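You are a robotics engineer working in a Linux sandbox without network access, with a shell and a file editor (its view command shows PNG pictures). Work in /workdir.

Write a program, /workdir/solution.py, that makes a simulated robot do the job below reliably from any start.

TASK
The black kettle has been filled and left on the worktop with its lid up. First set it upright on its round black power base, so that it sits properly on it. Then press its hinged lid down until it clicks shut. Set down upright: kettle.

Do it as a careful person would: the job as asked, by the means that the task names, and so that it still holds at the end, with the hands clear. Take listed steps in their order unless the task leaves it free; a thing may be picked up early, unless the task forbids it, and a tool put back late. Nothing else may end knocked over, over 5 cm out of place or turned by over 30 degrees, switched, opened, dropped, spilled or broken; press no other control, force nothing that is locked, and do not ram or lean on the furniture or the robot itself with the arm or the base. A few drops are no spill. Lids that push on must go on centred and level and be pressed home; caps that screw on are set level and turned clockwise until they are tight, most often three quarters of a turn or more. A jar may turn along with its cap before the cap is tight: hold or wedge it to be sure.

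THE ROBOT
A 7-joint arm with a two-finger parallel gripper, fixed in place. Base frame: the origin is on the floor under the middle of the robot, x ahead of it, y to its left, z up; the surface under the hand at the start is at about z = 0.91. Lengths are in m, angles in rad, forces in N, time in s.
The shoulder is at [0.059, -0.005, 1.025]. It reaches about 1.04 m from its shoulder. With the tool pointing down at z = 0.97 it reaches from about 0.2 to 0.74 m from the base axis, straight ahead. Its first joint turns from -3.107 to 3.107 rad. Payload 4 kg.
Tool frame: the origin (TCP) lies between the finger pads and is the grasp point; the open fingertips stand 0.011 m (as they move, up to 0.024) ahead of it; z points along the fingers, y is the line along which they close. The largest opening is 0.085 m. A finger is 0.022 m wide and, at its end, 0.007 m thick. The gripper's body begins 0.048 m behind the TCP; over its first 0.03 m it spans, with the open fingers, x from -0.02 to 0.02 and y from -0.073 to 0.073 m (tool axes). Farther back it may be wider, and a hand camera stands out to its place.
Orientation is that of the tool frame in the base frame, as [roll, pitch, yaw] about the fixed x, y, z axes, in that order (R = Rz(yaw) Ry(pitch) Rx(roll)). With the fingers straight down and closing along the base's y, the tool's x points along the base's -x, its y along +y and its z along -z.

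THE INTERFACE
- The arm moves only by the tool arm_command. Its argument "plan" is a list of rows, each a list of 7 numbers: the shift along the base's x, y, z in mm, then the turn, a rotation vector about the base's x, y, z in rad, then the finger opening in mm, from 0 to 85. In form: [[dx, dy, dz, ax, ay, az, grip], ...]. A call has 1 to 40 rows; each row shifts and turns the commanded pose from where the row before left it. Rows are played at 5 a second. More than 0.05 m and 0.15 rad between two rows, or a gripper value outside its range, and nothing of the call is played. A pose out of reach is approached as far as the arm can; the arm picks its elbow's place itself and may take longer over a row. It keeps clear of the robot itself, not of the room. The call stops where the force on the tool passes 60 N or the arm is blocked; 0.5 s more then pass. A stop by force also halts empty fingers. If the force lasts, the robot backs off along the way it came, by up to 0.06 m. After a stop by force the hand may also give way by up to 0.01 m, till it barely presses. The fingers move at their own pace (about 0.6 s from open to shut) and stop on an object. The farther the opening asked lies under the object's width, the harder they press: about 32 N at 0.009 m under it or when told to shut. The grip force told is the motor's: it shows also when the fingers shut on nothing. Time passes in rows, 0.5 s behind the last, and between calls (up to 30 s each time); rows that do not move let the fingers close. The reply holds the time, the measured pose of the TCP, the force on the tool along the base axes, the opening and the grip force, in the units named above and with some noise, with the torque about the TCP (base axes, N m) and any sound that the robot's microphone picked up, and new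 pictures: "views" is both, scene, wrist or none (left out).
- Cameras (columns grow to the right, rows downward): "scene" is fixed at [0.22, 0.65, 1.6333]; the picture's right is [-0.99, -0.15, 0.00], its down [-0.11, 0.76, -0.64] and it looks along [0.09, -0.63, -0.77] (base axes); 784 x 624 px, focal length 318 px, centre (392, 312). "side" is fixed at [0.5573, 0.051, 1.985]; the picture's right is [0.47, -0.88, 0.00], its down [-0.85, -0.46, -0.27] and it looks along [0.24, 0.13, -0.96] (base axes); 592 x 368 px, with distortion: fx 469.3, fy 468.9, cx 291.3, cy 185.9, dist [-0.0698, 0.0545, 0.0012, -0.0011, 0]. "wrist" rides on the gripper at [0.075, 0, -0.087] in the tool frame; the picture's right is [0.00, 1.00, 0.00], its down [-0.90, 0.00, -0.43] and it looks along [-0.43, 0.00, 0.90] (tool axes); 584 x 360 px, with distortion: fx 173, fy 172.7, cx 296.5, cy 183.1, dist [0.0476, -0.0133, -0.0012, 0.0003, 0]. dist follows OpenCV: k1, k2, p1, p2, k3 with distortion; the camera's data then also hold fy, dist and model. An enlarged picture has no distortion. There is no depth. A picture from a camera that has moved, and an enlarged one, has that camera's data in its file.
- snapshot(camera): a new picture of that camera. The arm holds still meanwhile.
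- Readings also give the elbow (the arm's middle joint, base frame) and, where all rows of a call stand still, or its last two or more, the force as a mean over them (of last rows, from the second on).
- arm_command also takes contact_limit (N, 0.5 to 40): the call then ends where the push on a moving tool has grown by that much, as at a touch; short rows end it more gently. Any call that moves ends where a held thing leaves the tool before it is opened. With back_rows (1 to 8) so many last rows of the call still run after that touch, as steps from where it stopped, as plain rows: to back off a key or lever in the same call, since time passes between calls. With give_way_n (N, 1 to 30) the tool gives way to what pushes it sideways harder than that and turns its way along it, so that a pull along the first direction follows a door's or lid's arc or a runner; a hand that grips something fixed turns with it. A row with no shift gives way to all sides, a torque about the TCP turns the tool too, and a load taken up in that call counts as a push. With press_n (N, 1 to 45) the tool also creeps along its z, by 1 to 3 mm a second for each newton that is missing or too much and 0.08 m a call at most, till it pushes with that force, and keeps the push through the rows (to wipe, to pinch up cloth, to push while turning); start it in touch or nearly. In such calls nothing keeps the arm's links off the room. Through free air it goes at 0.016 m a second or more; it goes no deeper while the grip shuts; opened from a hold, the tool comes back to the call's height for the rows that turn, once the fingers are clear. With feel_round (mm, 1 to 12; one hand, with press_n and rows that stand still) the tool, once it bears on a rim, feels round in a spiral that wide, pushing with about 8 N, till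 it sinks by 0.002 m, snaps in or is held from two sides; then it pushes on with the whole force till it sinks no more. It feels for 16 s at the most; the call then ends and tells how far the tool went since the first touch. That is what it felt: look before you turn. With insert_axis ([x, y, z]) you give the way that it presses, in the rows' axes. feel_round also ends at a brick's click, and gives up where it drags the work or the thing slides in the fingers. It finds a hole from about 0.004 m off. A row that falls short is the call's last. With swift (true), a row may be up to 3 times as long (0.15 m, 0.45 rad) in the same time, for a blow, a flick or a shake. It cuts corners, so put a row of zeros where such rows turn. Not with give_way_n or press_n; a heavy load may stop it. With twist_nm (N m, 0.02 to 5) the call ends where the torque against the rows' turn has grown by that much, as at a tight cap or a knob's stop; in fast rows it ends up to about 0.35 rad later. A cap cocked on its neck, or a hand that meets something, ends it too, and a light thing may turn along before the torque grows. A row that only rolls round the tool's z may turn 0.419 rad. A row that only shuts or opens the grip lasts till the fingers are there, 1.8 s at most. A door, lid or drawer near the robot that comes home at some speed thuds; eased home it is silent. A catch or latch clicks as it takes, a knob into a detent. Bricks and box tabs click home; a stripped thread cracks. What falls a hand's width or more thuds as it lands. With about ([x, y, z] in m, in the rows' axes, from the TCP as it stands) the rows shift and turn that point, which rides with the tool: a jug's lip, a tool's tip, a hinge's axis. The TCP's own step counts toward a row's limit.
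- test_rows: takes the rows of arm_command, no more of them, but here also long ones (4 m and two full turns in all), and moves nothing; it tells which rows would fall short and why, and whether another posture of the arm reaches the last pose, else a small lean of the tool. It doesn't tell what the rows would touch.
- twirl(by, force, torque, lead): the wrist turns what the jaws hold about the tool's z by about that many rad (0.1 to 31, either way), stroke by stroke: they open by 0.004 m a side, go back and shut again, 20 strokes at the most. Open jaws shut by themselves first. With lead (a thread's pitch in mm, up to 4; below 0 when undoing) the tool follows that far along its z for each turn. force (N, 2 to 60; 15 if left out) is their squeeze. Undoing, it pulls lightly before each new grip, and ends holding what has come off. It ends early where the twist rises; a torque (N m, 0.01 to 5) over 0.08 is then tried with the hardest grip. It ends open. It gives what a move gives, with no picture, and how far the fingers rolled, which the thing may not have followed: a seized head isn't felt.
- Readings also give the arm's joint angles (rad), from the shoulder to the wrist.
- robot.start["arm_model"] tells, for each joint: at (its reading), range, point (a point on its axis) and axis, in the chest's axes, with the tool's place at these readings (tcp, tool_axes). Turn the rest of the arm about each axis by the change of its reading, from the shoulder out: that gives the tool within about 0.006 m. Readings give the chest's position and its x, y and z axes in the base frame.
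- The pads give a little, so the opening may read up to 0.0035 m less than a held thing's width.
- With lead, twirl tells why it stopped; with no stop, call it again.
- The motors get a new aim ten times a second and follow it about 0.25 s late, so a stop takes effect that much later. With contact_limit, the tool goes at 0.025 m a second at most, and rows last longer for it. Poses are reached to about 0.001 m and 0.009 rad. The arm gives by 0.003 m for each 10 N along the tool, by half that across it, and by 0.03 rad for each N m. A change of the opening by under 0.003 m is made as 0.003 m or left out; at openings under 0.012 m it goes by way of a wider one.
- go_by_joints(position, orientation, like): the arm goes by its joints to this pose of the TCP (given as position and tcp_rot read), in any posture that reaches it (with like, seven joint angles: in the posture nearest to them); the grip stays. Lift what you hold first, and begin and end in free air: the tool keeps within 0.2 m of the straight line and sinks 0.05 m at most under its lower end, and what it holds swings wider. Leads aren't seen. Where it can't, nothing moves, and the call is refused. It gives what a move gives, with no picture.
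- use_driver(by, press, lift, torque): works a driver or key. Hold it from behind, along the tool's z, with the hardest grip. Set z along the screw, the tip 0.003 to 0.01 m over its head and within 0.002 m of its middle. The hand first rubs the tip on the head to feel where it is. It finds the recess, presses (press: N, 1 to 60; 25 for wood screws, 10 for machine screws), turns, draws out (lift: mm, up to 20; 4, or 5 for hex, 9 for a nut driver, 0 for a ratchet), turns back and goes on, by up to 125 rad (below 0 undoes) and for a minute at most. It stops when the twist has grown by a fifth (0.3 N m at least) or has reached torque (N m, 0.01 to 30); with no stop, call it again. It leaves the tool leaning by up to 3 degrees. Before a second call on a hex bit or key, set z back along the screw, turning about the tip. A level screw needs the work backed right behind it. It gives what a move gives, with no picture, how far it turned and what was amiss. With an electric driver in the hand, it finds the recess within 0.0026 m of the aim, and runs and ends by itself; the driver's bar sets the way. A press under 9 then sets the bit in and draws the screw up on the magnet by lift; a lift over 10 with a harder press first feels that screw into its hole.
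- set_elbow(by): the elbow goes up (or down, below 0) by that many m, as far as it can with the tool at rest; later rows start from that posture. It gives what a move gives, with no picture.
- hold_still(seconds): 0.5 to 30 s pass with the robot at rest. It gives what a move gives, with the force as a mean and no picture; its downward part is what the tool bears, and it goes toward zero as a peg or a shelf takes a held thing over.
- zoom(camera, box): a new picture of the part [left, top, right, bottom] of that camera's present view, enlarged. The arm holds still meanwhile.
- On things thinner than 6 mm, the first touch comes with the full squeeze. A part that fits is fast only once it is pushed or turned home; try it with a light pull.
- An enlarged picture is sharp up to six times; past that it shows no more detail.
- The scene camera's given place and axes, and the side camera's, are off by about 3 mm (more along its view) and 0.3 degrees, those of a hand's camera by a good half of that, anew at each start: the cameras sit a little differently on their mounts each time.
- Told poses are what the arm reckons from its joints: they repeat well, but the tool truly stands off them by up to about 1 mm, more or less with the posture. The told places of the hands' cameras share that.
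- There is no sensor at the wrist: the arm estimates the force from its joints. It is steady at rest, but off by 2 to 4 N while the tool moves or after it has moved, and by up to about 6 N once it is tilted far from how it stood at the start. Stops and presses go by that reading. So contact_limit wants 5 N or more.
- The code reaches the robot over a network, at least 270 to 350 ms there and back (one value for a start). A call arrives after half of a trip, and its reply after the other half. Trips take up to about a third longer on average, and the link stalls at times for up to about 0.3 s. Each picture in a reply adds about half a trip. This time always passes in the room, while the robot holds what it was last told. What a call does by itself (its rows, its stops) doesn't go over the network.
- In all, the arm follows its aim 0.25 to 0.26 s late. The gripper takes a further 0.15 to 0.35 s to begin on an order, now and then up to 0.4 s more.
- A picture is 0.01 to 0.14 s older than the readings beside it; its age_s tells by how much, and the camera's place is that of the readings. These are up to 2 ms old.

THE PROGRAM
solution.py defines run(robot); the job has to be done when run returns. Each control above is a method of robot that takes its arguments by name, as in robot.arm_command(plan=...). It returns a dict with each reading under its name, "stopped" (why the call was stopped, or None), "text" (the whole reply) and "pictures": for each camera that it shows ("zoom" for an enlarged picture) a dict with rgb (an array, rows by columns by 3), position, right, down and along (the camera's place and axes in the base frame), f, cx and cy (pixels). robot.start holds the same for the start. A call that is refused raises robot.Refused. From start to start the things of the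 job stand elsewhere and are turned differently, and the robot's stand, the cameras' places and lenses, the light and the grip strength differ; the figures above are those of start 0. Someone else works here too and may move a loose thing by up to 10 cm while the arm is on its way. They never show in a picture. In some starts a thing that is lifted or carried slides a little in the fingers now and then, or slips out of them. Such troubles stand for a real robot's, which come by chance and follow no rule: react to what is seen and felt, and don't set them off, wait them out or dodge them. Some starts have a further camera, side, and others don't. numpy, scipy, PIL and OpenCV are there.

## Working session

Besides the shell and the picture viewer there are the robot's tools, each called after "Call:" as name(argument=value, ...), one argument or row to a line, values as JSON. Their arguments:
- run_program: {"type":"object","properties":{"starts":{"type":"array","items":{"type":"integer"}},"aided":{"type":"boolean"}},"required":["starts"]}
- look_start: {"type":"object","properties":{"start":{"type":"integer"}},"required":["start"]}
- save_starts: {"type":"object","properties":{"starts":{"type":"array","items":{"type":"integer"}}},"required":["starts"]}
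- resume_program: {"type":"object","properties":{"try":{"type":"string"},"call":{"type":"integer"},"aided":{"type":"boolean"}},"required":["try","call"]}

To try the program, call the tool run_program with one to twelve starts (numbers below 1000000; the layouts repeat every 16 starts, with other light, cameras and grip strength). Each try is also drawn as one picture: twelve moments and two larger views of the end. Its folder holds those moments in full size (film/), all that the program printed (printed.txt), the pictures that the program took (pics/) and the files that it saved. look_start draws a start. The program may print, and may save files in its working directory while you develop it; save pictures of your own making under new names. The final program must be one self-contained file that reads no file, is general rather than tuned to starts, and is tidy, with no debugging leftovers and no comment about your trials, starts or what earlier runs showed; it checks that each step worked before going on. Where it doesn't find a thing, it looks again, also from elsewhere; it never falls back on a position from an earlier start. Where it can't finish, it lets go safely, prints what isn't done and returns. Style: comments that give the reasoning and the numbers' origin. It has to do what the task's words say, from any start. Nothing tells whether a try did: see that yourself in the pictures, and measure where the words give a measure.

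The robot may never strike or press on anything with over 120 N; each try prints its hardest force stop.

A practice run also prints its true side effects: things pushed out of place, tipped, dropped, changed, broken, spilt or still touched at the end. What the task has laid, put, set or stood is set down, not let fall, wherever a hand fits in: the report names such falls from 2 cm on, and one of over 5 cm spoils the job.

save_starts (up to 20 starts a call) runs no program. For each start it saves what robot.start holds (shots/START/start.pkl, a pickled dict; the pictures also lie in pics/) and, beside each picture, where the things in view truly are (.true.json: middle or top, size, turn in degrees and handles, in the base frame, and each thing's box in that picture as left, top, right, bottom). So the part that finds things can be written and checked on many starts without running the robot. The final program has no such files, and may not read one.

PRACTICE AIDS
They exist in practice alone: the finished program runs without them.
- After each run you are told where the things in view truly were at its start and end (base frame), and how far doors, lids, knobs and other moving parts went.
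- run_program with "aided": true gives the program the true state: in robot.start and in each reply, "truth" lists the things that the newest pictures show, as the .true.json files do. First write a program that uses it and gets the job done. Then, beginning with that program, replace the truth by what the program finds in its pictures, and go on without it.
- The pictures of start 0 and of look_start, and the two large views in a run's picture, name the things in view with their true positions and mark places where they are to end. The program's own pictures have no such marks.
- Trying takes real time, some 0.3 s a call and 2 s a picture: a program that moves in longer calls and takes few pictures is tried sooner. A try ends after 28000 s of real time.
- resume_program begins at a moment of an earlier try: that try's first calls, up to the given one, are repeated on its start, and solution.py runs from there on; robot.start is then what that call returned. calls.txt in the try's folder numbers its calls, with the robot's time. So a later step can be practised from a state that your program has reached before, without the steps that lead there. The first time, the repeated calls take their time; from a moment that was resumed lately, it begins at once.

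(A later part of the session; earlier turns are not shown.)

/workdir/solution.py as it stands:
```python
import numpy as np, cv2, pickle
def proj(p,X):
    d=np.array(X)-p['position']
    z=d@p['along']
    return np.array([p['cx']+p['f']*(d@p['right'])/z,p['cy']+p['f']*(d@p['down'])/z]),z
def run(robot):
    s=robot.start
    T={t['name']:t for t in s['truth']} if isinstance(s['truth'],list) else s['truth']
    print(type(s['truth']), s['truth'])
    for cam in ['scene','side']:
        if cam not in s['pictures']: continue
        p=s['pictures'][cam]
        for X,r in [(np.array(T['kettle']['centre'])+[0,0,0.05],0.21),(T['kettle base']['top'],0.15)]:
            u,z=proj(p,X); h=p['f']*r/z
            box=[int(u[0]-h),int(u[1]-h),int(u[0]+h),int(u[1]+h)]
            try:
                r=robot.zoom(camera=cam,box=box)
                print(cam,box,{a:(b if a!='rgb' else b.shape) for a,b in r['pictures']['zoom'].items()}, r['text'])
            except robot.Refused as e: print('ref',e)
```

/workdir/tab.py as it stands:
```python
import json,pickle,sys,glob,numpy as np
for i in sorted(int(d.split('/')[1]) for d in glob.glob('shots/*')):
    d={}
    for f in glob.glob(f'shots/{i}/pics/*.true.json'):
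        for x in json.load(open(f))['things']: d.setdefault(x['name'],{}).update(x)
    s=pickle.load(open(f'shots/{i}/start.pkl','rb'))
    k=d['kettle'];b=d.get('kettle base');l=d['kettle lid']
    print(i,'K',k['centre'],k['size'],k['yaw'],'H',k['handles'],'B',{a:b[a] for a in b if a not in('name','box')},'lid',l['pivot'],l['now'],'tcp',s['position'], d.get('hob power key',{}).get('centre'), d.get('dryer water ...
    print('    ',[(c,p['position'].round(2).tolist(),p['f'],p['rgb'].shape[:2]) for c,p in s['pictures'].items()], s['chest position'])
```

Call:
run_program(
  starts=[0,4,9],
  aided=true,
)

```text
start 0: the program ran to its end; ended at 2 s after 4 calls; force stops 0; side effects: none; picture: runs/002_start0/film.png
truly, at the start (base frame, m): kettle middle [0.781, 0.251, 1.008], turned 135.0 degrees; kettle base top [0.841, -0.134, 0.927], turned 0.0 degrees; kettle lid middle [0.765, 0.266, 1.166], turned to 81.9 degrees (shut 0.0, open 82.0); hob power key middle [0.367, -0.063, 0.916], slid to -0.0 (shut 0.0, open 0.002); hob minus key middle [0.339, -0.091, 0.916], slid to -0.0 (shut 0.0, open 0.002); hob plus key middle [0.31, -0.12, 0.916], slid to -0.0 (shut 0.0, open 0.002); pan lid middle [0.438, -0.269, 1.021], turned -135.0 degrees; dryer dial middle [0.371, -0.043, 0.762], turned to 0.0 degrees (shut 0.0, open 300.0); dryer water tank middle [0.671, 0.095, 0.762], slid to 0.0 (shut 0.0, open 0.26); saucepan middle [0.422, -0.322, 0.967], turned -107.0 degrees
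truly, at the end (base frame, m): kettle middle [0.781, 0.251, 1.008], turned 135.0 degrees; kettle base top [0.841, -0.134, 0.927], turned 0.0 degrees; kettle lid middle [0.765, 0.266, 1.166], turned to 81.9 degrees (shut 0.0, open 82.0); hob power key middle [0.367, -0.063, 0.916], slid to -0.0 (shut 0.0, open 0.002); hob minus key middle [0.339, -0.091, 0.916], slid to -0.0 (shut 0.0, open 0.002); hob plus key middle [0.31, -0.12, 0.916], slid to -0.0 (shut 0.0, open 0.002); pan lid middle [0.438, -0.269, 1.021], turned -135.0 degrees; dryer dial middle [0.371, -0.043, 0.762], turned to 0.0 degrees (shut 0.0, open 300.0); dryer water tank middle [0.671, 0.095, 0.762], slid to 0.0 (shut 0.0, open 0.26); saucepan middle [0.422, -0.322, 0.967], turned -107.0 degrees
truly, parts that move: kettle lid turns from 0 (shut) to 82 (open) degrees: 81.9 at the start, 81.9 to 81.9 on the way, 81.9 at the end; hob power key slides from 0 (shut) to 2 (open) mm: -0 at the start, -0 to -0 on the way, -0 at the end; hob minus key slides from 0 (shut) to 2 (open) mm: -0 at the start, -0 to -0 on the way, -0 at the end; hob plus key slides from 0 (shut) to 2 (open) mm: -0 at the start, -0 to -0 on the way, -0 at the end; dryer dial turns from 0 (shut) to 300 (open) degrees: 0 at the start, 0 to 0 on the way, 0 at the end; dryer water tank slides from 0 (shut) to 260 (open) mm: 0 at the start, 0 to 0 on the way, 0 at the end
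 'axis': [0.0, 0.0, -1.0], 'now': -0.0, 'shut_open': [0.0, 0.002]}, {'name': 'hob minus key', 'centre': [0.339, -0.091, 0.916], 'handles': [[0.339, -0.091, 0.918]], 'moves': 'slides', 'axis': [0.0, 0.0, -1.0], 'now': -0.0, 'shut_open': [0.0, 0.002]}, {'name': 'hob plus key', 'centre': [0.31, -0.12, 0.916], 'handles': [[0.31, -0.12, 0.918]], 'moves': 'slides', 'axis': [0.0, 0.0, -1.0], 'now': -0.0, 'shut_open': [0.0, 0.002]}, {'name': 'pan lid', 'centre': [0.438, -0.269, 1.021], 'size': [0.156, 0.156, 0.048], 'yaw': -135.0, 'tilt': 0, 'foot_top_z': [0.997, 1.045], 'handles': [[0.438, -0.269, 1.037]]}, {'name': 'dryer dial', 'centre': [0.371, -0.043, 0.762], 'handles': [[0.367, -0.039, 0.762]], 'moves': 'turns', 'axis': [0.71, -0.71, 0.0], 'pivot': [0.377, -0.049, 0.762], 'now': 0.0, 'shut_open': [0.0, 300.0]}, {'name': 'dryer water tank', 'centre': [0.671, 0.095, 0.762], 'handles': [[0.59, 0.176, 0.728]], 'moves': 'slides', 'axis': [-0.71, 0.71, 0.0], 'now': 0.0, 'shut_open': [0.0, 0.26]}, {'name': 'saucepan', 'centre': [0.422, -0.322, 0.967], 'size': [0.263, 0.152, 0.102], 'yaw': -107.0, 'tilt': 0, 'foot_top_z': [0.916, 1.018], 'handles': [[0.397, -0.405, 1.001]]}]
scene [90, 222, 269, 401] {'position': array([0.22  , 0.65  , 1.6333]), 'right': array([-0.9893, -0.146 ,  0.    ]), 'down': array([-0.1124,  0.7614, -0.6385]), 'along': array([ 0.0932, -0.6317, -0.7696]), 'f': 1110.2, 'cx': 1132.8, 'cy': 313.7, 'age_s': 0.092, 'rgb': (624, 784, 3)} 3.49 times; it has an f, cx and cy of its own
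scene [203, 205, 290, 292] {'position': array([0.22  , 0.65  , 1.6333]), 'right': array([-0.9893, -0.146 ,  0.    ]), 'down': array([-0.1124,  0.7614, -0.6385]), 'along': array([ 0.0932, -0.6317, -0.7696]), 'f': 2284.1, 'cx': 1435.6, 'cy': 767.4, 'age_s': 0.047, 'rgb': (624, 784, 3)} 7.17 times; it has an f, cx and cy of its own
side [156, 69, 358, 272] {'position': array([0.5573, 0.051 , 1.985 ]), 'right': array([ 0.4745, -0.8803,  0.    ]), 'down': array([-0.8478, -0.457 , -0.269 ]), 'along': array([ 0.2368,  0.1276, -0.9631]), 'f': 854.8, 'cx': 359.0, 'cy': 215.2, 'age_s': 0.084, 'rgb': (373, 592, 3)} 1.82 times; it has an f, cx and cy of its own
side [356, 176, 488, 308] {'position': array([0.5573, 0.051 , 1.985 ]), 'right': array([ 0.4745, -0.8803,  0.    ]), 'down': array([-0.8478, -0.457 , -0.269 ]), 'along': array([ 0.2368,  0.1276, -0.9631]), 'f': 1306.8, 'cx': -72.5, 'cy': 28.2, 'age_s': 0.106, 'rgb': (373, 592, 3)} 2.78 times; it has an f, cx and cy of its own

start 4: the program ran to its end; ended at 2 s after 4 calls; force stops 0; side effects: none; picture: runs/002_start4/film.png
truly, at the start (base frame, m): kettle middle [0.661, 0.187, 1.008], turned 178.0 degrees; kettle base top [0.882, -0.136, 0.927], turned -22.0 degrees; kettle lid middle [0.639, 0.188, 1.166], turned to 81.9 degrees (shut 0.0, open 82.0); hob power key middle [0.367, -0.063, 0.916], slid to -0.0 (shut 0.0, open 0.002); hob minus key middle [0.339, -0.091, 0.916], slid to -0.0 (shut 0.0, open 0.002); kettle switch middle [0.641, 0.285, 0.932], turned to -0.0 degrees (shut 0.0, open 14.0); hob plus key middle [0.31, -0.12, 0.916], slid to -0.0 (shut 0.0, open 0.002); pan lid middle [0.438, -0.269, 1.021], turned -135.0 degrees; dryer dial middle [0.371, -0.043, 0.762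], turned to 0.0 degrees (shut 0.0, open 300.0); saucepan middle [0.422, -0.322, 0.967], turned -107.0 degrees; dryer water tank middle [0.671, 0.095, 0.762], slid to 0.0 (shut 0.0, open 0.26); pan lid middle [0.643, -0.325, 1.031], turned -135.0 degrees
truly, at the end (base frame, m): kettle middle [0.661, 0.187, 1.008], turned 178.0 degrees; kettle base top [0.882, -0.136, 0.927], turned -22.0 degrees; kettle lid middle [0.639, 0.188, 1.166], turned to 81.9 degrees (shut 0.0, open 82.0); hob power key middle [0.367, -0.063, 0.916], slid to -0.0 (shut 0.0, open 0.002); hob minus key middle [0.339, -0.091, 0.916], slid to -0.0 (shut 0.0, open 0.002); kettle switch middle [0.641, 0.285, 0.932], turned to -0.0 degrees (shut 0.0, open 14.0); hob plus key middle [0.31, -0.12, 0.916], slid to -0.0 (shut 0.0, open 0.002); pan lid middle [0.438, -0.269, 1.021], turned -135.0 degrees; dryer dial middle [0.371, -0.043, 0.762], turned to 0.0 degrees (shut 0.0, open 300.0); saucepan middle [0.422, -0.322, 0.967], turned -107.0 degrees; dryer water tank middle [0.671, 0.095, 0.762], slid to 0.0 (shut 0.0, open 0.26); pan lid middle [0.643, -0.325, 1.031], turned -135.0 degrees
truly, parts that move: kettle lid turns from 0 (shut) to 82 (open) degrees: 81.9 at the start, 81.9 to 81.9 on the way, 81.9 at the end; hob power key slides from 0 (shut) to 2 (open) mm: -0 at the start, -0 to -0 on the way, -0 at the end; hob minus key slides from 0 (shut) to 2 (open) mm: -0 at the start, -0 to -0 on the way, -0 at the end; kettle switch turns from 0 (shut) to 14 (open) degrees: -0 at the start, -0 to -0 on the way, -0 at the end; hob plus key slides from 0 (shut) to 2 (open) mm: -0 at the start, -0 to -0 on the way, -0 at the end; dryer dial turns from 0 (shut) to 300 (open) degrees: 0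 at the start, 0 to 0 on the way, 0 at the end; dryer water tank slides from 0 (shut) to 260 (open) mm: 0 at the start, 0 to 0 on the way, 0 at the end
 'pivot': [0.659, 0.25, 0.932], 'now': -0.0, 'shut_open': [0.0, 14.0]}, {'name': 'hob plus key', 'centre': [0.31, -0.12, 0.916], 'handles': [[0.31, -0.12, 0.918]], 'moves': 'slides', 'axis': [0.0, 0.0, -1.0], 'now': -0.0, 'shut_open': [0.0, 0.002]}, {'name': 'pan lid', 'centre': [0.438, -0.269, 1.021], 'size': [0.156, 0.156, 0.048], 'yaw': -135.0, 'tilt': 0, 'foot_top_z': [0.997, 1.045], 'handles': [[0.438, -0.269, 1.037]]}, {'name': 'dryer dial', 'centre': [0.371, -0.043, 0.762], 'handles': [[0.367, -0.039, 0.762]], 'moves': 'turns', 'axis': [0.71, -0.71, 0.0], 'pivot': [0.377, -0.049, 0.762], 'now': 0.0, 'shut_open': [0.0, 300.0]}, {'name': 'saucepan', 'centre': [0.422, -0.322, 0.967], 'size': [0.263, 0.152, 0.102], 'yaw': -107.0, 'tilt': 0, 'foot_top_z': [0.916, 1.018], 'handles': [[0.397, -0.405, 1.001]]}, {'name': 'dryer water tank', 'centre': [0.671, 0.095, 0.762], 'handles': [[0.59, 0.176, 0.728]], 'moves': 'slides', 'axis': [-0.71, 0.71, 0.0], 'now': 0.0, 'shut_open': [0.0, 0.26]}, {'name': 'pan lid', 'centre': [0.643, -0.325, 1.031], 'size': [0.168, 0.168, 0.048], 'yaw': -135.0, 'tilt': 0, 'foot_top_z': [1.007, 1.055], 'handles': [[0.643, -0.325, 1.047]]}]
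scene [224, 178, 402, 356] {'position': array([0.22  , 0.65  , 1.7933]), 'right': array([-0.8932, -0.4497,  0.    ]), 'down': array([-0.3752,  0.7452, -0.5512]), 'along': array([ 0.2479, -0.4923, -0.8343]), 'f': 1407.8, 'cx': 668.9, 'cy': 469.8, 'age_s': 0.103, 'rgb': (624, 784, 3)} 3.51 times; it has an f, cx and cy of its own
scene [269, 152, 364, 246] {'position': array([0.22  , 0.65  , 1.7933]), 'right': array([-0.8932, -0.4497,  0.    ]), 'down': array([-0.3752,  0.7452, -0.5512]), 'along': array([ 0.2479, -0.4923, -0.8343]), 'f': 2665.9, 'cx': 893.2, 'cy': 1062.1, 'age_s': 0.097, 'rgb': (624, 784, 3)} 6.64 times; it has an f, cx and cy of its own
side [179, 149, 366, 336] {'position': array([0.6567, 0.2668, 1.9938]), 'right': array([-0.885 ,  0.4656,  0.    ]), 'down': array([ 0.4554,  0.8657, -0.208 ]), 'along': array([-0.0969, -0.1841, -0.9781]), 'f': 820.2, 'cx': 333.4, 'cy': 73.3, 'age_s': 0.095, 'rgb': (373, 592, 3)} 1.98 times; it has an f, cx and cy of its own
side [87, 119, 201, 233] {'position': array([0.6567, 0.2668, 1.9938]), 'right': array([-0.885 ,  0.4656,  0.    ]), 'down': array([ 0.4554,  0.8657, -0.208 ]), 'along': array([-0.0969, -0.1841, -0.9781]), 'f': 1338.7, 'cx': 775.9, 'cy': 219.4, 'age_s': 0.079, 'rgb': (373, 592, 3)} 3.23 times; it has an f, cx and cy of its own

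start 9: the program ran to its end; ended at 2 s after 4 calls; force stops 0; side effects: none; picture: runs/002_start9/film.png
truly, at the start (base frame, m): kettle middle [0.615, 0.059, 1.008], turned -59.0 degrees; kettle base top [0.845, -0.165, 0.927], turned -50.0 degrees; kettle lid middle [0.627, 0.04, 1.166], turned to 81.9 degrees (shut 0.0, open 82.0); hob power key middle [0.332, -0.098, 0.916], slid to -0.0 (shut 0.0, open 0.002); hob minus key middle [0.303, -0.127, 0.916], slid to -0.0 (shut 0.0, open 0.002); kettle switch middle [0.545, -0.012, 0.932], turned to -0.0 degrees (shut 0.0, open 14.0); hob plus key middle [0.275, -0.155, 0.916], slid to -0.0 (shut 0.0, open 0.002); hob one zone key middle [0.233, -0.197, 0.916], slid to -0.0 (shut 0.0, open 0.002); pan lid middle [0.403, -0.304, 1.021], turned -135.0 degrees; hob two zone key middle [0.204, -0.226, 0.916], slid to -0.0 (shut 0.0, open 0.002); saucepan middle [0.387, -0.357, 0.967], turned -107.0 degrees; dryer dial middle [0.336, -0.079, 0.762], turned to 0.0 degrees (shut 0.0, open 300.0); hob three zone key middle [0.176, -0.254, 0.916], slid to -0.0 (shut 0.0, open 0.002); pan lid middle [0.608, -0.361, 1.031], turned -135.0 degrees
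truly, at the end (base frame, m): kettle middle [0.615, 0.059, 1.008], turned -59.0 degrees; kettle base top [0.845, -0.165, 0.927], turned -50.0 degrees; kettle lid middle [0.627, 0.04, 1.166], turned to 81.9 degrees (shut 0.0, open 82.0); hob power key middle [0.332, -0.098, 0.916], slid to -0.0 (shut 0.0, open 0.002); hob minus key middle [0.303, -0.127, 0.916], slid to -0.0 (shut 0.0, open 0.002); kettle switch middle [0.545, -0.012, 0.932], turned to -0.0 degrees (shut 0.0, open 14.0); hob plus key middle [0.275, -0.155, 0.916], slid to -0.0 (shut 0.0, open 0.002); hob one zone key middle [0.233, -0.197, 0.916], slid to -0.0 (shut 0.0, open 0.002); pan lid middle [0.403, -0.304, 1.021], turned -135.0 degrees; hob two zone key middle [0.204, -0.226, 0.916], slid to -0.0 (shut 0.0, open 0.002); saucepan middle [0.387, -0.357, 0.967], turned -107.0 degrees; dryer dial middle [0.336, -0.079, 0.762], turned to 0.0 degrees (shut 0.0, open 300.0); hob three zone key middle [0.176, -0.254, 0.916], slid to -0.0 (shut 0.0, open 0.002); pan lid middle [0.608, -0.361, 1.031], turned -135.0 degrees
truly, parts that move: kettle lid turns from 0 (shut) to 82 (open) degrees: 81.9 at the start, 81.9 to 81.9 on the way, 81.9 at the end; hob power key slides from 0 (shut) to 2 (open) mm: -0 at the start, -0 to -0 on the way, -0 at the end; hob minus key slides from 0 (shut) to 2 (open) mm: -0 at the start, -0 to -0 on the way, -0 at the end; kettle switch turns from 0 (shut) to 14 (open) degrees: -0 at the start, -0 to -0 on the way, -0 at the end; hob plus key slides from 0 (shut) to 2 (open) mm: -0 at the start, -0 to -0 on the way, -0 at the end; hob one zone key slides from 0 (shut) to 2 (open) mm: -0 at the start, -0 to -0 on the way, -0 at the end; hob two zone key slides from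 0 (shut) to 2 (open) mm: -0 at the start, -0 to -0 on the way, -0 at the end; dryer dial turns from 0 (shut) to 300 (open) degrees: 0 at the start, 0 to 0 on the way, 0 at the end
axis': [0.0, 0.0, -1.0], 'now': -0.0, 'shut_open': [0.0, 0.002]}, {'name': 'pan lid', 'centre': [0.403, -0.304, 1.021], 'size': [0.156, 0.156, 0.048], 'yaw': -135.0, 'tilt': 0, 'foot_top_z': [0.997, 1.045], 'handles': [[0.403, -0.304, 1.037]]}, {'name': 'hob two zone key', 'centre': [0.204, -0.226, 0.916], 'handles': [[0.204, -0.226, 0.918]], 'moves': 'slides', 'axis': [0.0, 0.0, -1.0], 'now': -0.0, 'shut_open': [0.0, 0.002]}, {'name': 'saucepan', 'centre': [0.387, -0.357, 0.967], 'size': [0.263, 0.152, 0.102], 'yaw': -107.0, 'tilt': 0, 'foot_top_z': [0.916, 1.018], 'handles': [[0.362, -0.44, 1.001]]}, {'name': 'dryer dial', 'centre': [0.336, -0.079, 0.762], 'handles': [[0.332, -0.074, 0.762]], 'moves': 'turns', 'axis': [0.71, -0.71, 0.0], 'pivot': [0.342, -0.084, 0.762], 'now': 0.0, 'shut_open': [0.0, 300.0]}, {'name': 'hob three zone key', 'centre': [0.176, -0.254, 0.916], 'handles': [[0.176, -0.254, 0.918]], 'moves': 'slides', 'axis': [0.0, 0.0, -1.0], 'now': -0.0, 'shut_open': [0.0, 0.002]}, {'name': 'pan lid', 'centre': [0.608, -0.361, 1.031], 'size': [0.168, 0.168, 0.048], 'yaw': -135.0, 'tilt': 0, 'foot_top_z': [1.007, 1.055], 'handles': [[0.608, -0.361, 1.047]]}]
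scene [181, 185, 411, 415] {'position': array([0.4   , 0.5   , 1.6333]), 'right': array([-0.996, -0.089,  0.   ]), 'down': array([-0.0711,  0.7965, -0.6005]), 'along': array([ 0.0534, -0.5981, -0.7997]), 'f': 1089.6, 'cx': 652.5, 'cy': 344.6, 'age_s': 0.044, 'rgb': (624, 784, 3)} 2.71 times; it has an f, cx and cy of its own
scene [174, 195, 296, 317] {'position': array([0.4   , 0.5   , 1.6333]), 'right': array([-0.996, -0.089,  0.   ]), 'down': array([-0.0711,  0.7965, -0.6005]), 'along': array([ 0.0534, -0.5981, -0.7997]), 'f': 2054.3, 'cx': 1195.0, 'cy': 598.4, 'age_s': 0.05, 'rgb': (624, 784, 3)} 5.12 times; it has an f, cx and cy of its own
side [136, 108, 350, 323] {'position': array([0.4728, 0.2392, 1.9553]), 'right': array([-0.9701, -0.2425,  0.    ]), 'down': array([-0.2322,  0.9288, -0.2887]), 'along': array([ 0.07  , -0.2801, -0.9574]), 'f': 806.2, 'cx': 379.8, 'cy': 135.2, 'age_s': 0.043, 'rgb': (373, 592, 3)} 1.72 times; it has an f, cx and cy of its own
side [118, 54, 244, 179] {'position': array([0.4728, 0.2392, 1.9553]), 'right': array([-0.9701, -0.2425,  0.    ]), 'down': array([-0.2322,  0.9288, -0.2887]), 'along': array([ 0.07  , -0.2801, -0.9574]), 'f': 1380.0, 'cx': 623.4, 'cy': 393.6, 'age_s': 0.045, 'rgb': (373, 592, 3)} 2.94 times; it has an f, cx and cy of its own
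```

Call:
save_starts(
  starts=[16,17,18,19,20,21,22,23,24,25,26,27,28,29,30,31,37,53,1005,999999],
)

```text
shots/16: start.pkl, pics/000_scene.true.json, pics/000_wrist.true.json, pics/000_side.true.json
shots/17: start.pkl, pics/000_scene.true.json, pics/000_wrist.true.json, pics/000_side.true.json
shots/18: start.pkl, pics/000_scene.true.json, pics/000_wrist.true.json, pics/000_side.true.json
shots/19: start.pkl, pics/000_scene.true.json, pics/000_wrist.true.json, pics/000_side.true.json
shots/20: start.pkl, pics/000_scene.true.json, pics/000_wrist.true.json, pics/000_side.true.json
shots/21: start.pkl, pics/000_scene.true.json, pics/000_wrist.true.json, pics/000_side.true.json
shots/22: start.pkl, pics/000_scene.true.json, pics/000_wrist.true.json, pics/000_side.true.json
shots/23: start.pkl, pics/000_scene.true.json, pics/000_wrist.true.json, pics/000_side.true.json
shots/24: start.pkl, pics/000_scene.true.json, pics/000_wrist.true.json, pics/000_side.true.json
shots/25: start.pkl, pics/000_scene.true.json, pics/000_wrist.true.json, pics/000_side.true.json
shots/26: start.pkl, pics/000_scene.true.json, pics/000_wrist.true.json, pics/000_side.true.json
shots/27: start.pkl, pics/000_scene.true.json, pics/000_wrist.true.json, pics/000_side.true.json
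shots/28: start.pkl, pics/000_scene.true.json, pics/000_wrist.true.json, pics/000_side.true.json
shots/29: start.pkl, pics/000_scene.true.json, pics/000_wrist.true.json, pics/000_side.true.json
shots/30: start.pkl, pics/000_scene.true.json, pics/000_wrist.true.json, pics/000_side.true.json
shots/31: start.pkl, pics/000_scene.true.json, pics/000_wrist.true.json, pics/000_side.true.json
shots/37: start.pkl, pics/000_scene.true.json, pics/000_wrist.true.json, pics/000_side.true.json
shots/53: start.pkl, pics/000_scene.true.json, pics/000_wrist.true.json, pics/000_side.true.json
shots/1005: start.pkl, pics/000_scene.true.json, pics/000_wrist.true.json, pics/000_side.true.json
shots/999999: start.pkl, pics/000_scene.true.json, pics/000_wrist.true.json, pics/000_side.true.json
```

```bash
cd /workdir; python3 tab.py | tail -40 | cut -c1-330 | sed -n '1,8p;33,40p'; ls runs/002_start0 runs/002_start0/pics; python3 - <<'E'
import cv2,glob,numpy as np
rows=[]
for s in [0,4,9]:
    fs=sorted(glob.glob(f'/workdir/runs/002_start{s}/pics/*zoom*.png'))
    ims=[cv2.imread(f) for f in fs]
    ims=[cv2.resize(i,(int(i.shape[1]*624/i.shape[0]),624)) for i in ims]
    ims=[i[:,(i.shape[1]-624)//2:(i.shape[1]+624)//2] for i in ims]
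    rows.append(np.hstack(ims[:3]))
im=np.vstack(rows); im=(255*(im/255.)**0.7).astype(np.uint8)
cv2.imwrite('/workdir/m.png',im)
E
```

```text
16 K [0.781, 0.251, 1.008] [0.219, 0.156, 0.196] 135.0 H [[0.715, 0.318, 1.023]] B {'top': [0.841, -0.134, 0.927], 'size': [0.02, 0.02], 'yaw': 0.0} lid [0.759, 0.272, 1.109] 81.9 tcp [0.4894, 0.0865, 1.1296] [0.367, -0.063, 0.916] [-0.71, 0.71, 0.0]
     [('scene', [0.22, 0.65, 1.63], 353.1, (624, 784)), ('wrist', [0.41, 0.09, 1.22], 173.0, (360, 584)), ('side', [0.78, 0.29, 1.97], 396.9, (368, 592))] [0.0, -0.0, 1.0246]
17 K [0.626, 0.214, 1.008] [0.219, 0.156, 0.196] -106.0 H [[0.601, 0.124, 1.023]] B {'top': [0.791, -0.218, 0.928], 'size': [0.02, 0.02], 'yaw': 138.0} lid [0.618, 0.185, 1.109] 81.9 tcp [0.4905, 0.0797, 1.1297] [0.296, -0.063, 0.916] None
     [('scene', [0.4, 0.5, 1.79], 397.8, (624, 784)), ('wrist', [0.42, 0.08, 1.22], 173.0, (360, 584)), ('side', [0.35, 0.21, 1.97], 469.3, (368, 592))] [0.0001, 0.0002, 1.0249]
18 K [0.625, 0.229, 1.008] [0.219, 0.156, 0.196] 119.0 H [[0.579, 0.311, 1.023]] B {'top': [0.805, -0.117, 0.927], 'size': [0.179, 0.179, 0.023], 'yaw': 55.0, 'centre': [0.805, -0.117, 0.921], 'tilt': 0, 'foot_top_z': [0.91, 0.933]} lid [0.61, 0.255, 1.109] 81.9 tcp [0.4869, 0.0947, 1.1295] [0.332, -0.028, 0.916] [-0.71, 0.71, 0
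     [('scene', [0.05, 0.65, 1.79], 337.0, (624, 784)), ('wrist', [0.41, 0.1, 1.22], 173.0, (360, 584)), ('side', [0.75, 0.35, 1.95], 469.3, (368, 592))] [0.0001, -0.0001, 1.0246]
19 K [0.744, 0.271, 1.008] [0.219, 0.156, 0.196] 166.0 H [[0.653, 0.294, 1.023]] B {'top': [0.805, -0.08, 0.927], 'size': [0.179, 0.179, 0.023], 'yaw': -67.0, 'centre': [0.805, -0.08, 0.921], 'tilt': 0, 'foot_top_z': [0.91, 0.933]} lid [0.715, 0.279, 1.109] 81.9 tcp [0.4864, -0.1109, 1.129] [0.332, -0.028, 0.916] None
     [('scene', [0.4, 0.65, 1.79], 311.6, (624, 784)), ('wrist', [0.41, -0.11, 1.22], 173.0, (360, 584)), ('side', [0.67, 0.22, 1.98], 384.6, (368, 592))] [0.0001, -0.0002, 1.0248]
37 K [0.519, -0.42, 1.008] [0.219, 0.156, 0.196] 92.0 H [[0.516, -0.326, 1.023]] B {'top': [0.489, -0.777, 0.927], 'size': [0.02, 0.02], 'yaw': -165.0} lid [0.518, -0.39, 1.109] 81.9 tcp [0.4874, 0.096, 1.1302] None None
     [('scene', [0.05, 0.65, 1.63], 362.5, (624, 784)), ('wrist', [0.41, 0.1, 1.22], 173.0, (360, 584)), ('side', [0.37, -0.12, 2.11], 469.3, (368, 592))] [-0.0001, -0.0001, 1.0249]
53 K [0.519, -0.42, 1.008] [0.219, 0.156, 0.196] 92.0 H [[0.516, -0.326, 1.023]] B {'top': [0.489, -0.777, 0.927], 'size': [0.02, 0.02], 'yaw': -165.0} lid [0.518, -0.39, 1.109] 81.9 tcp [0.4871, 0.0954, 1.1301] None None
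     [('scene', [0.22, 0.65, 1.63], 362.2, (624, 784)), ('wrist', [0.41, 0.1, 1.22], 173.0, (360, 584)), ('side', [0.64, -0.07, 2.08], 469.3, (368, 592))] [0.0, 0.0, 1.0248]
1005 K [0.68, 0.1, 1.008] [0.219, 0.156, 0.196] 157.0 H [[0.593, 0.136, 1.023]] B {'top': [0.887, -0.221, 0.927], 'size': [0.02, 0.02], 'yaw': 52.0} lid [0.652, 0.111, 1.109] 81.9 tcp [0.3732, 0.0097, 1.1293] [0.367, -0.063, 0.916] None
     [('scene', [0.05, -0.5, 1.63], 349.5, (624, 784)), ('wrist', [0.3, 0.01, 1.22], 173.0, (360, 584)), ('side', [0.46, 0.19, 1.97], 469.3, (368, 592))] [0.0, 0.0001, 1.0246]
999999 K [0.704, 0.152, 1.008] [0.219, 0.156, 0.196] 31.0 H [[0.784, 0.201, 1.023]] B {'top': [0.814, -0.121, 0.927], 'size': [0.02, 0.02], 'yaw': -173.0} lid [0.73, 0.168, 1.109] 81.9 tcp [0.3709, 0.0358, 1.1291] [0.332, -0.028, 0.916] None
     [('scene', [0.4, 0.5, 1.79], 340.9, (624, 784)), ('wrist', [0.3, 0.04, 1.22], 173.0, (360, 584)), ('side', [0.4, 0.1, 1.92], 469.3, (368, 592))] [0.0, 0.0001, 1.0247]
runs/002_start0:
calls.txt
film
film.png
pics
printed.txt
solution.py

runs/002_start0/pics:
000_scene.json
000_scene.png
000_side.json
000_side.png
000_wrist.json
000_wrist.png
001_zoom.json
001_zoom.png
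002_zoom.json
002_zoom.png
003_zoom.json
003_zoom.png
004_zoom.json
004_zoom.png
```

View /workdir/m.png

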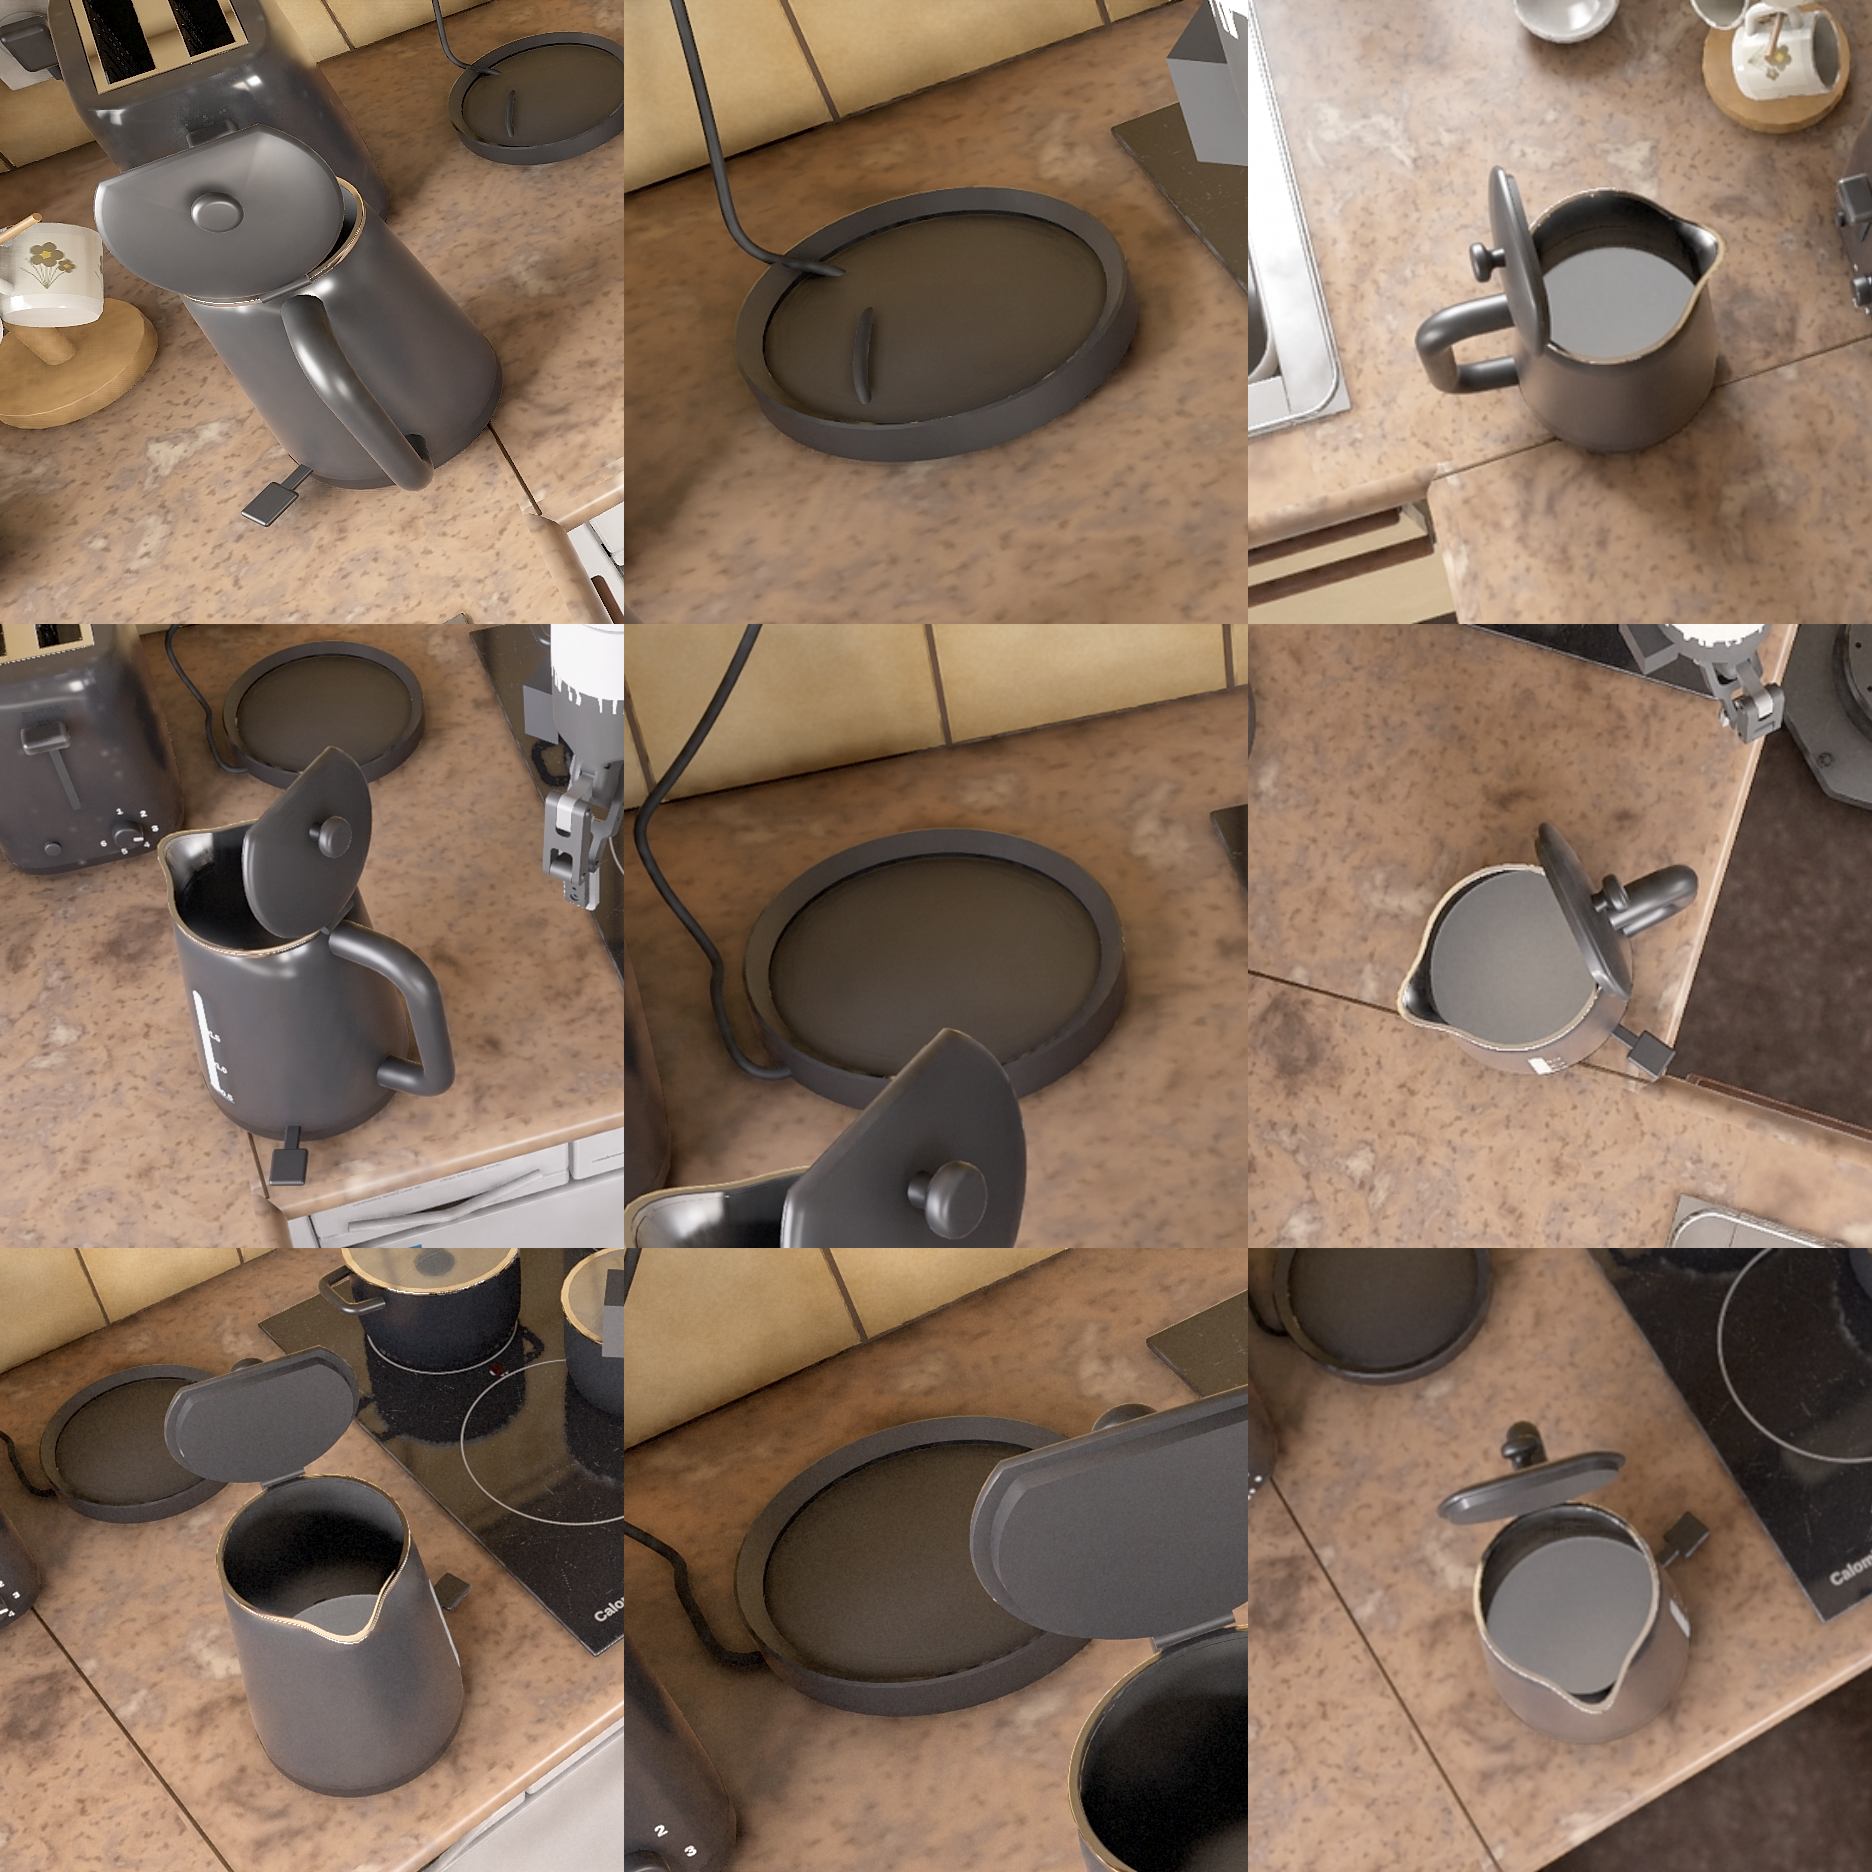

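```bash
cd /workdir; mkdir -p dev; cat > dev/lib.py <<'E'
import numpy as np, cv2, pickle
from scipy.spatial.transform import Rotation as Rot
np.set_printoptions(precision=4,suppress=True,linewidth=200)
def unit(v): v=np.array(v,float); return v/np.linalg.norm(v)
def Rz(a): return Rot.from_rotvec([0,0,a]).as_matrix()
def tool_R(az,pitch,cam_up=False):
    z=np.array([np.cos(az)*np.cos(pitch),np.sin(az)*np.cos(pitch),-np.sin(pitch)])
    y=np.array([-np.sin(az),np.cos(az),0.])*(-1 if cam_up else 1)
    return np.column_stack([np.cross(y,z),y,z])
class Arm:
    def __init__(s,robot):
        s.r=robot; s.last=robot.start; s.grip=85; s.truth={}; s.take(robot.start)
    def take(s,r):
        if 'position' in r: s.last=r
        for t in r.get('truth',[]) or []: s.truth.setdefault(t['name'],{}).update(t)
        return r
    @property
    def p(s): return np.array(s.last['position'])
    @property
    def R(s): return Rot.from_euler('xyz',s.last['tcp_rot']).as_matrix()
    def rel(s,d,rv=(0,0,0),grip=None,step=0.04,rstep=0.13,hold=0,**kw):
        if grip is not None: s.grip=grip
        d=np.array(d,float); rv=np.array(rv,float)
        n=max(1,int(np.ceil(max(np.linalg.norm(d)/step,np.linalg.norm(rv)/rstep))))
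        rows=[[*(d/n*1000),*(rv/n),s.grip]]*n+[[0,0,0,0,0,0,s.grip]]*hold
        rows=[[float(x) for x in r] for r in rows]
        for i in range(0,len(rows),40):
            r=s.take(s.r.arm_command(plan=rows[i:i+40],**kw))
            if r['stopped']: print('STOP',r['stopped']); break
        return r
    def to(s,p,R=None,**kw):
        rv=(0,0,0) if R is None else Rot.from_matrix(R@s.R.T).as_rotvec()
        return s.rel(np.array(p)-s.p,rv,**kw)
    def kettle(s):
        k=s.truth['kettle']; a=np.radians(k['yaw']); e=np.array([np.cos(a),np.sin(a),0])
        c=np.array(k['centre'])-0.0315*e; c[2]-=0.098
        return c,a
    def show(s,tag=''):
        l=s.last; k=s.truth.get('kettle',{})
        print(tag,'t',l['time'],'p',s.p,'rot',l['tcp_rot'],'F',l['force'],'T',l['ft_torque'],'gap',l['finger_gap'],l['grip_force'],'| K',k.get('centre'),k.get('yaw'),'tilt',k.get('tilt'),k.get('foot_top_z'),'lid',s.truth.get('kettle lid',{}).get('now'))
E
cat > dev/e1.py <<'E'
def run(robot):
    A=Arm(robot); c,a=A.kettle()
    # side view of the kettle, perpendicular to the handle plane
    az=a+np.pi/2 if np.cos(a+np.pi/2)>0 else a-np.pi/2
    R=tool_R(az,np.radians(25))
    d=np.array([np.cos(az),np.sin(az),0]); e=np.array([np.cos(a),np.sin(a),0])
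    tgt=c+0.06*e-0.22*d+[0,0,0.17]
    A.rel([-0.1,0,0.05])
    r=A.to(tgt,R,views='wrist'); print(r['text']); A.show()
    p=r['pictures']['wrist']
    print(robot.zoom(camera='wrist',box=[150,0,440,300])['text'])
    A.rel([0,0,0.1],views='wrist');A.show()
    robot.zoom(camera='wrist',box=[150,0,440,300])
    A.rel([0,0,-0.17],views='wrist');A.show()
    robot.zoom(camera='wrist',box=[150,0,440,300])
E
cat dev/lib.py dev/e1.py > solution.py
```

```text
(no output)
```

Call:
run_program(
  starts=[8],
  aided=true,
)

```text
start 8: the program ran to its end; ended at 13 s after 7 calls; force stops 0; side effects: none; picture: runs/004_start8/film.png
truly, at the start (base frame, m): kettle middle [0.785, 0.226, 1.008], turned 105.0 degrees; kettle base top [0.856, -0.115, 0.927], turned -169.0 degrees; kettle lid middle [0.779, 0.246, 1.166], turned to 81.9 degrees (shut 0.0, open 82.0); hob power key middle [0.402, -0.098, 0.916], slid to -0.0 (shut 0.0, open 0.002); hob minus key middle [0.374, -0.127, 0.916], slid to -0.0 (shut 0.0, open 0.002); hob plus key middle [0.346, -0.155, 0.916], slid to -0.0 (shut 0.0, open 0.002); hob one zone key middle [0.303, -0.197, 0.916], slid to -0.0 (shut 0.0, open 0.002); pan lid middle [0.474, -0.304, 1.021], turned -135.0 degrees; dryer dial middle [0.407, -0.079, 0.762], turned to 0.0 degrees (shut 0.0, open 300.0); dryer water tank middle [0.707, 0.06, 0.762], slid to 0.0 (shut 0.0, open 0.26); hob two zone key middle [0.275, -0.226, 0.916], slid to -0.0 (shut 0.0, open 0.002); saucepan middle [0.457, -0.357, 0.967], turned -107.0 degrees
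truly, at the end (base frame, m): kettle middle [0.785, 0.226, 1.008], turned 105.0 degrees; kettle base top [0.856, -0.115, 0.927], turned -169.0 degrees; kettle lid middle [0.779, 0.246, 1.166], turned to 81.9 degrees (shut 0.0, open 82.0); dryer water tank middle [0.707, 0.06, 0.762], slid to 0.0 (shut 0.0, open 0.26); kettle switch middle [0.872, 0.274, 0.932], turned to -0.0 degrees (shut 0.0, open 14.0); dryer dial middle [0.407, -0.079, 0.762], turned to 0.0 degrees (shut 0.0, open 300.0); toaster browning dial middle [0.963, 0.048, 0.948], turned to 100.0 degrees (shut 0.0, open 250.0); kettle base middle [0.856, -0.115, 0.921], turned -169.0 degrees
truly, parts that move: kettle lid turns from 0 (shut) to 82 (open) degrees: 81.9 at the start, 81.9 to 81.9 on the way, 81.9 at the end; hob power key slides from 0 (shut) to 2 (open) mm: -0 at the start, -0 to -0 on the way, -0 at the end; hob minus key slides from 0 (shut) to 2 (open) mm: -0 at the start, -0 to -0 on the way, -0 at the end; hob plus key slides from 0 (shut) to 2 (open) mm: -0 at the start, -0 to -0 on the way, -0 at the end; hob one zone key slides from 0 (shut) to 2 (open) mm: -0 at the start, -0 to -0 on the way, -0 at the end; dryer dial turns from 0 (shut) to 300 (open) degrees: 0 at the start, 0 to 0 on the way, 0 at the end; dryer water tank slides from 0 (shut) to 260 (open) mm: 0 at the start, 0 to 0 on the way, 0 at the end; hob two zone key slides from 0 (shut) to 2 (open) mm: -0 at the start, -0 to -0 on the way, -0 at the end
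time: 4.8
position: [0.5647, 0.1965, 1.0794]
tcp_rot: [-3.142, 1.129, -2.878]
force: [1.5, -0.7, -4.0]
ft_torque: [0.1, -0.44, 0.16]
finger_gap: 0.0853
grip_force: 0.0
joint angles: [-1.646, -0.356, -1.794, 2.244, 0.585, -0.429, 2.323]
elbow: [0.0581, 0.153, 1.4169]
joints allow a turn about the tool's z of: [6.283, -2.094]
chest position: [-0.0001, -0.0001, 1.0249]
chest axes: [[1.0, 0.0, 0.0], [0.0, 1.0, 0.0], [0.0, 0.0, 1.0]]
 t 4.8 p [0.5647 0.1965 1.0794] rot [-3.142, 1.129, -2.878] F [1.5, -0.7, -4.0] T [0.1, -0.44, 0.16] gap 0.0853 0.0 | K [0.785, 0.226, 1.008] 105.0 tilt 0 [0.91, 1.106] lid 81.9
1.23 times; it has an f, cx and cy of its own
 t 9.4 p [0.5653 0.1973 1.1797] rot [-3.142, 1.129, -2.878] F [0.3, 0.1, -4.2] T [0.08, -0.51, 0.01] gap 0.0853 0.0 | K [0.785, 0.226, 1.008] 105.0 tilt 0 [0.91, 1.106] lid 81.9
 t 12.0 p [0.5648 0.1966 1.009 ] rot [-3.14, 1.131, -2.878] F [2.5, 0.0, -4.1] T [0.15, -0.27, 0.15] gap 0.0853 0.1 | K [0.785, 0.226, 1.008] 105.0 tilt 0 [0.91, 1.106] lid 81.9
```

```bash
cd /workdir; ls runs/004_start8/pics; cat > dev/off.py <<'E'
import json,cv2,numpy as np,glob,pickle
def load(f):
    p=json.load(open(f.replace('.png','.json')))
    for k in ('position','right','down','along','dist'):
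        if k in p: p[k]=np.array(p[k],float)
    p['rgb']=cv2.imread(f)[:,:,::-1].copy(); return p
def project(p,X):
    d=np.asarray(X,float)-p['position']; z=d@p['along']
    x=(d@p['right'])/z; y=(d@p['down'])/z
    if 'dist' in p:
        k1,k2,p1,p2,k3=p['dist']; r2=x*x+y*y; g=1+r2*(k1+r2*(k2+r2*k3))
        x,y=x*g+2*p1*x*y+p2*(r2+2*x*x), y*g+p1*(r2+2*y*y)+2*p2*x*y
    return np.stack([p['cx']+p['f']*x,p['cy']+p.get('fy',p['f'])*y],-1)
def rect(p,o,e1,e2,r1,r2,res):
    a=np.arange(r1[0],r1[1],res); b=np.arange(r2[1],r2[0],-res)
    X=o+a[None,:,None]*e1+b[:,None,None]*e2
    u=project(p,X).astype(np.float32)
    return cv2.remap(p['rgb'],u[...,0],u[...,1],cv2.INTER_CUBIC)
def grid(im,r1,r2,res,st=0.02):
    im=np.ascontiguousarray(im)
    for v in np.arange(np.ceil(r1[0]/st)*st,r1[1],st):
        x=int(round((v-r1[0])/res)); im[::4,min(x,im.shape[1]-1)]=(0,255,255); cv2.putText(im,'%d'%round(v*1000),(x+2,12),0,0.4,(0,255,0))
    for v in np.arange(np.ceil(r2[0]/st)*st,r2[1],st):
        y=int(round((r2[1]-v)/res)); im[min(y,im.shape[0]-1),::4]=(0,255,255); cv2.putText(im,'%d'%round(v*1000),(2,y-2),0,0.4,(0,255,0))
    return im
def gam(im,g=0.65): return (255*(im/255.)**g).astype(np.uint8)
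def save(f,im): cv2.imwrite(f,np.ascontiguousarray(im[:,:,::-1]))
E
python3 - <<'E'
import sys; sys.path.insert(0,'dev')
from off import *
a=np.radians(105); e=np.array([np.cos(a),np.sin(a),0]); c=np.array([0.785,0.226,0.91])-0.0315*e
fs=sorted(glob.glob('runs/004_start8/pics/*zoom.png'))
r1=(-0.1,0.16); r2=(-0.02,0.33); res=0.0004
ims=[grid(gam(rect(load(f),c,e,np.array([0,0,1.]),r1,r2,res)),r1,r2,res) for f in fs]
save('m.png',np.hstack(ims))
E
```

```text
000_scene.json
000_scene.png
000_side.json
000_side.png
000_wrist.json
000_wrist.png
002_wrist.json
002_wrist.png
003_zoom.json
003_zoom.png
005_wrist.json
005_wrist.png
006_zoom.json
006_zoom.png
007_wrist.json
007_wrist.png
009_zoom.json
009_zoom.png
```

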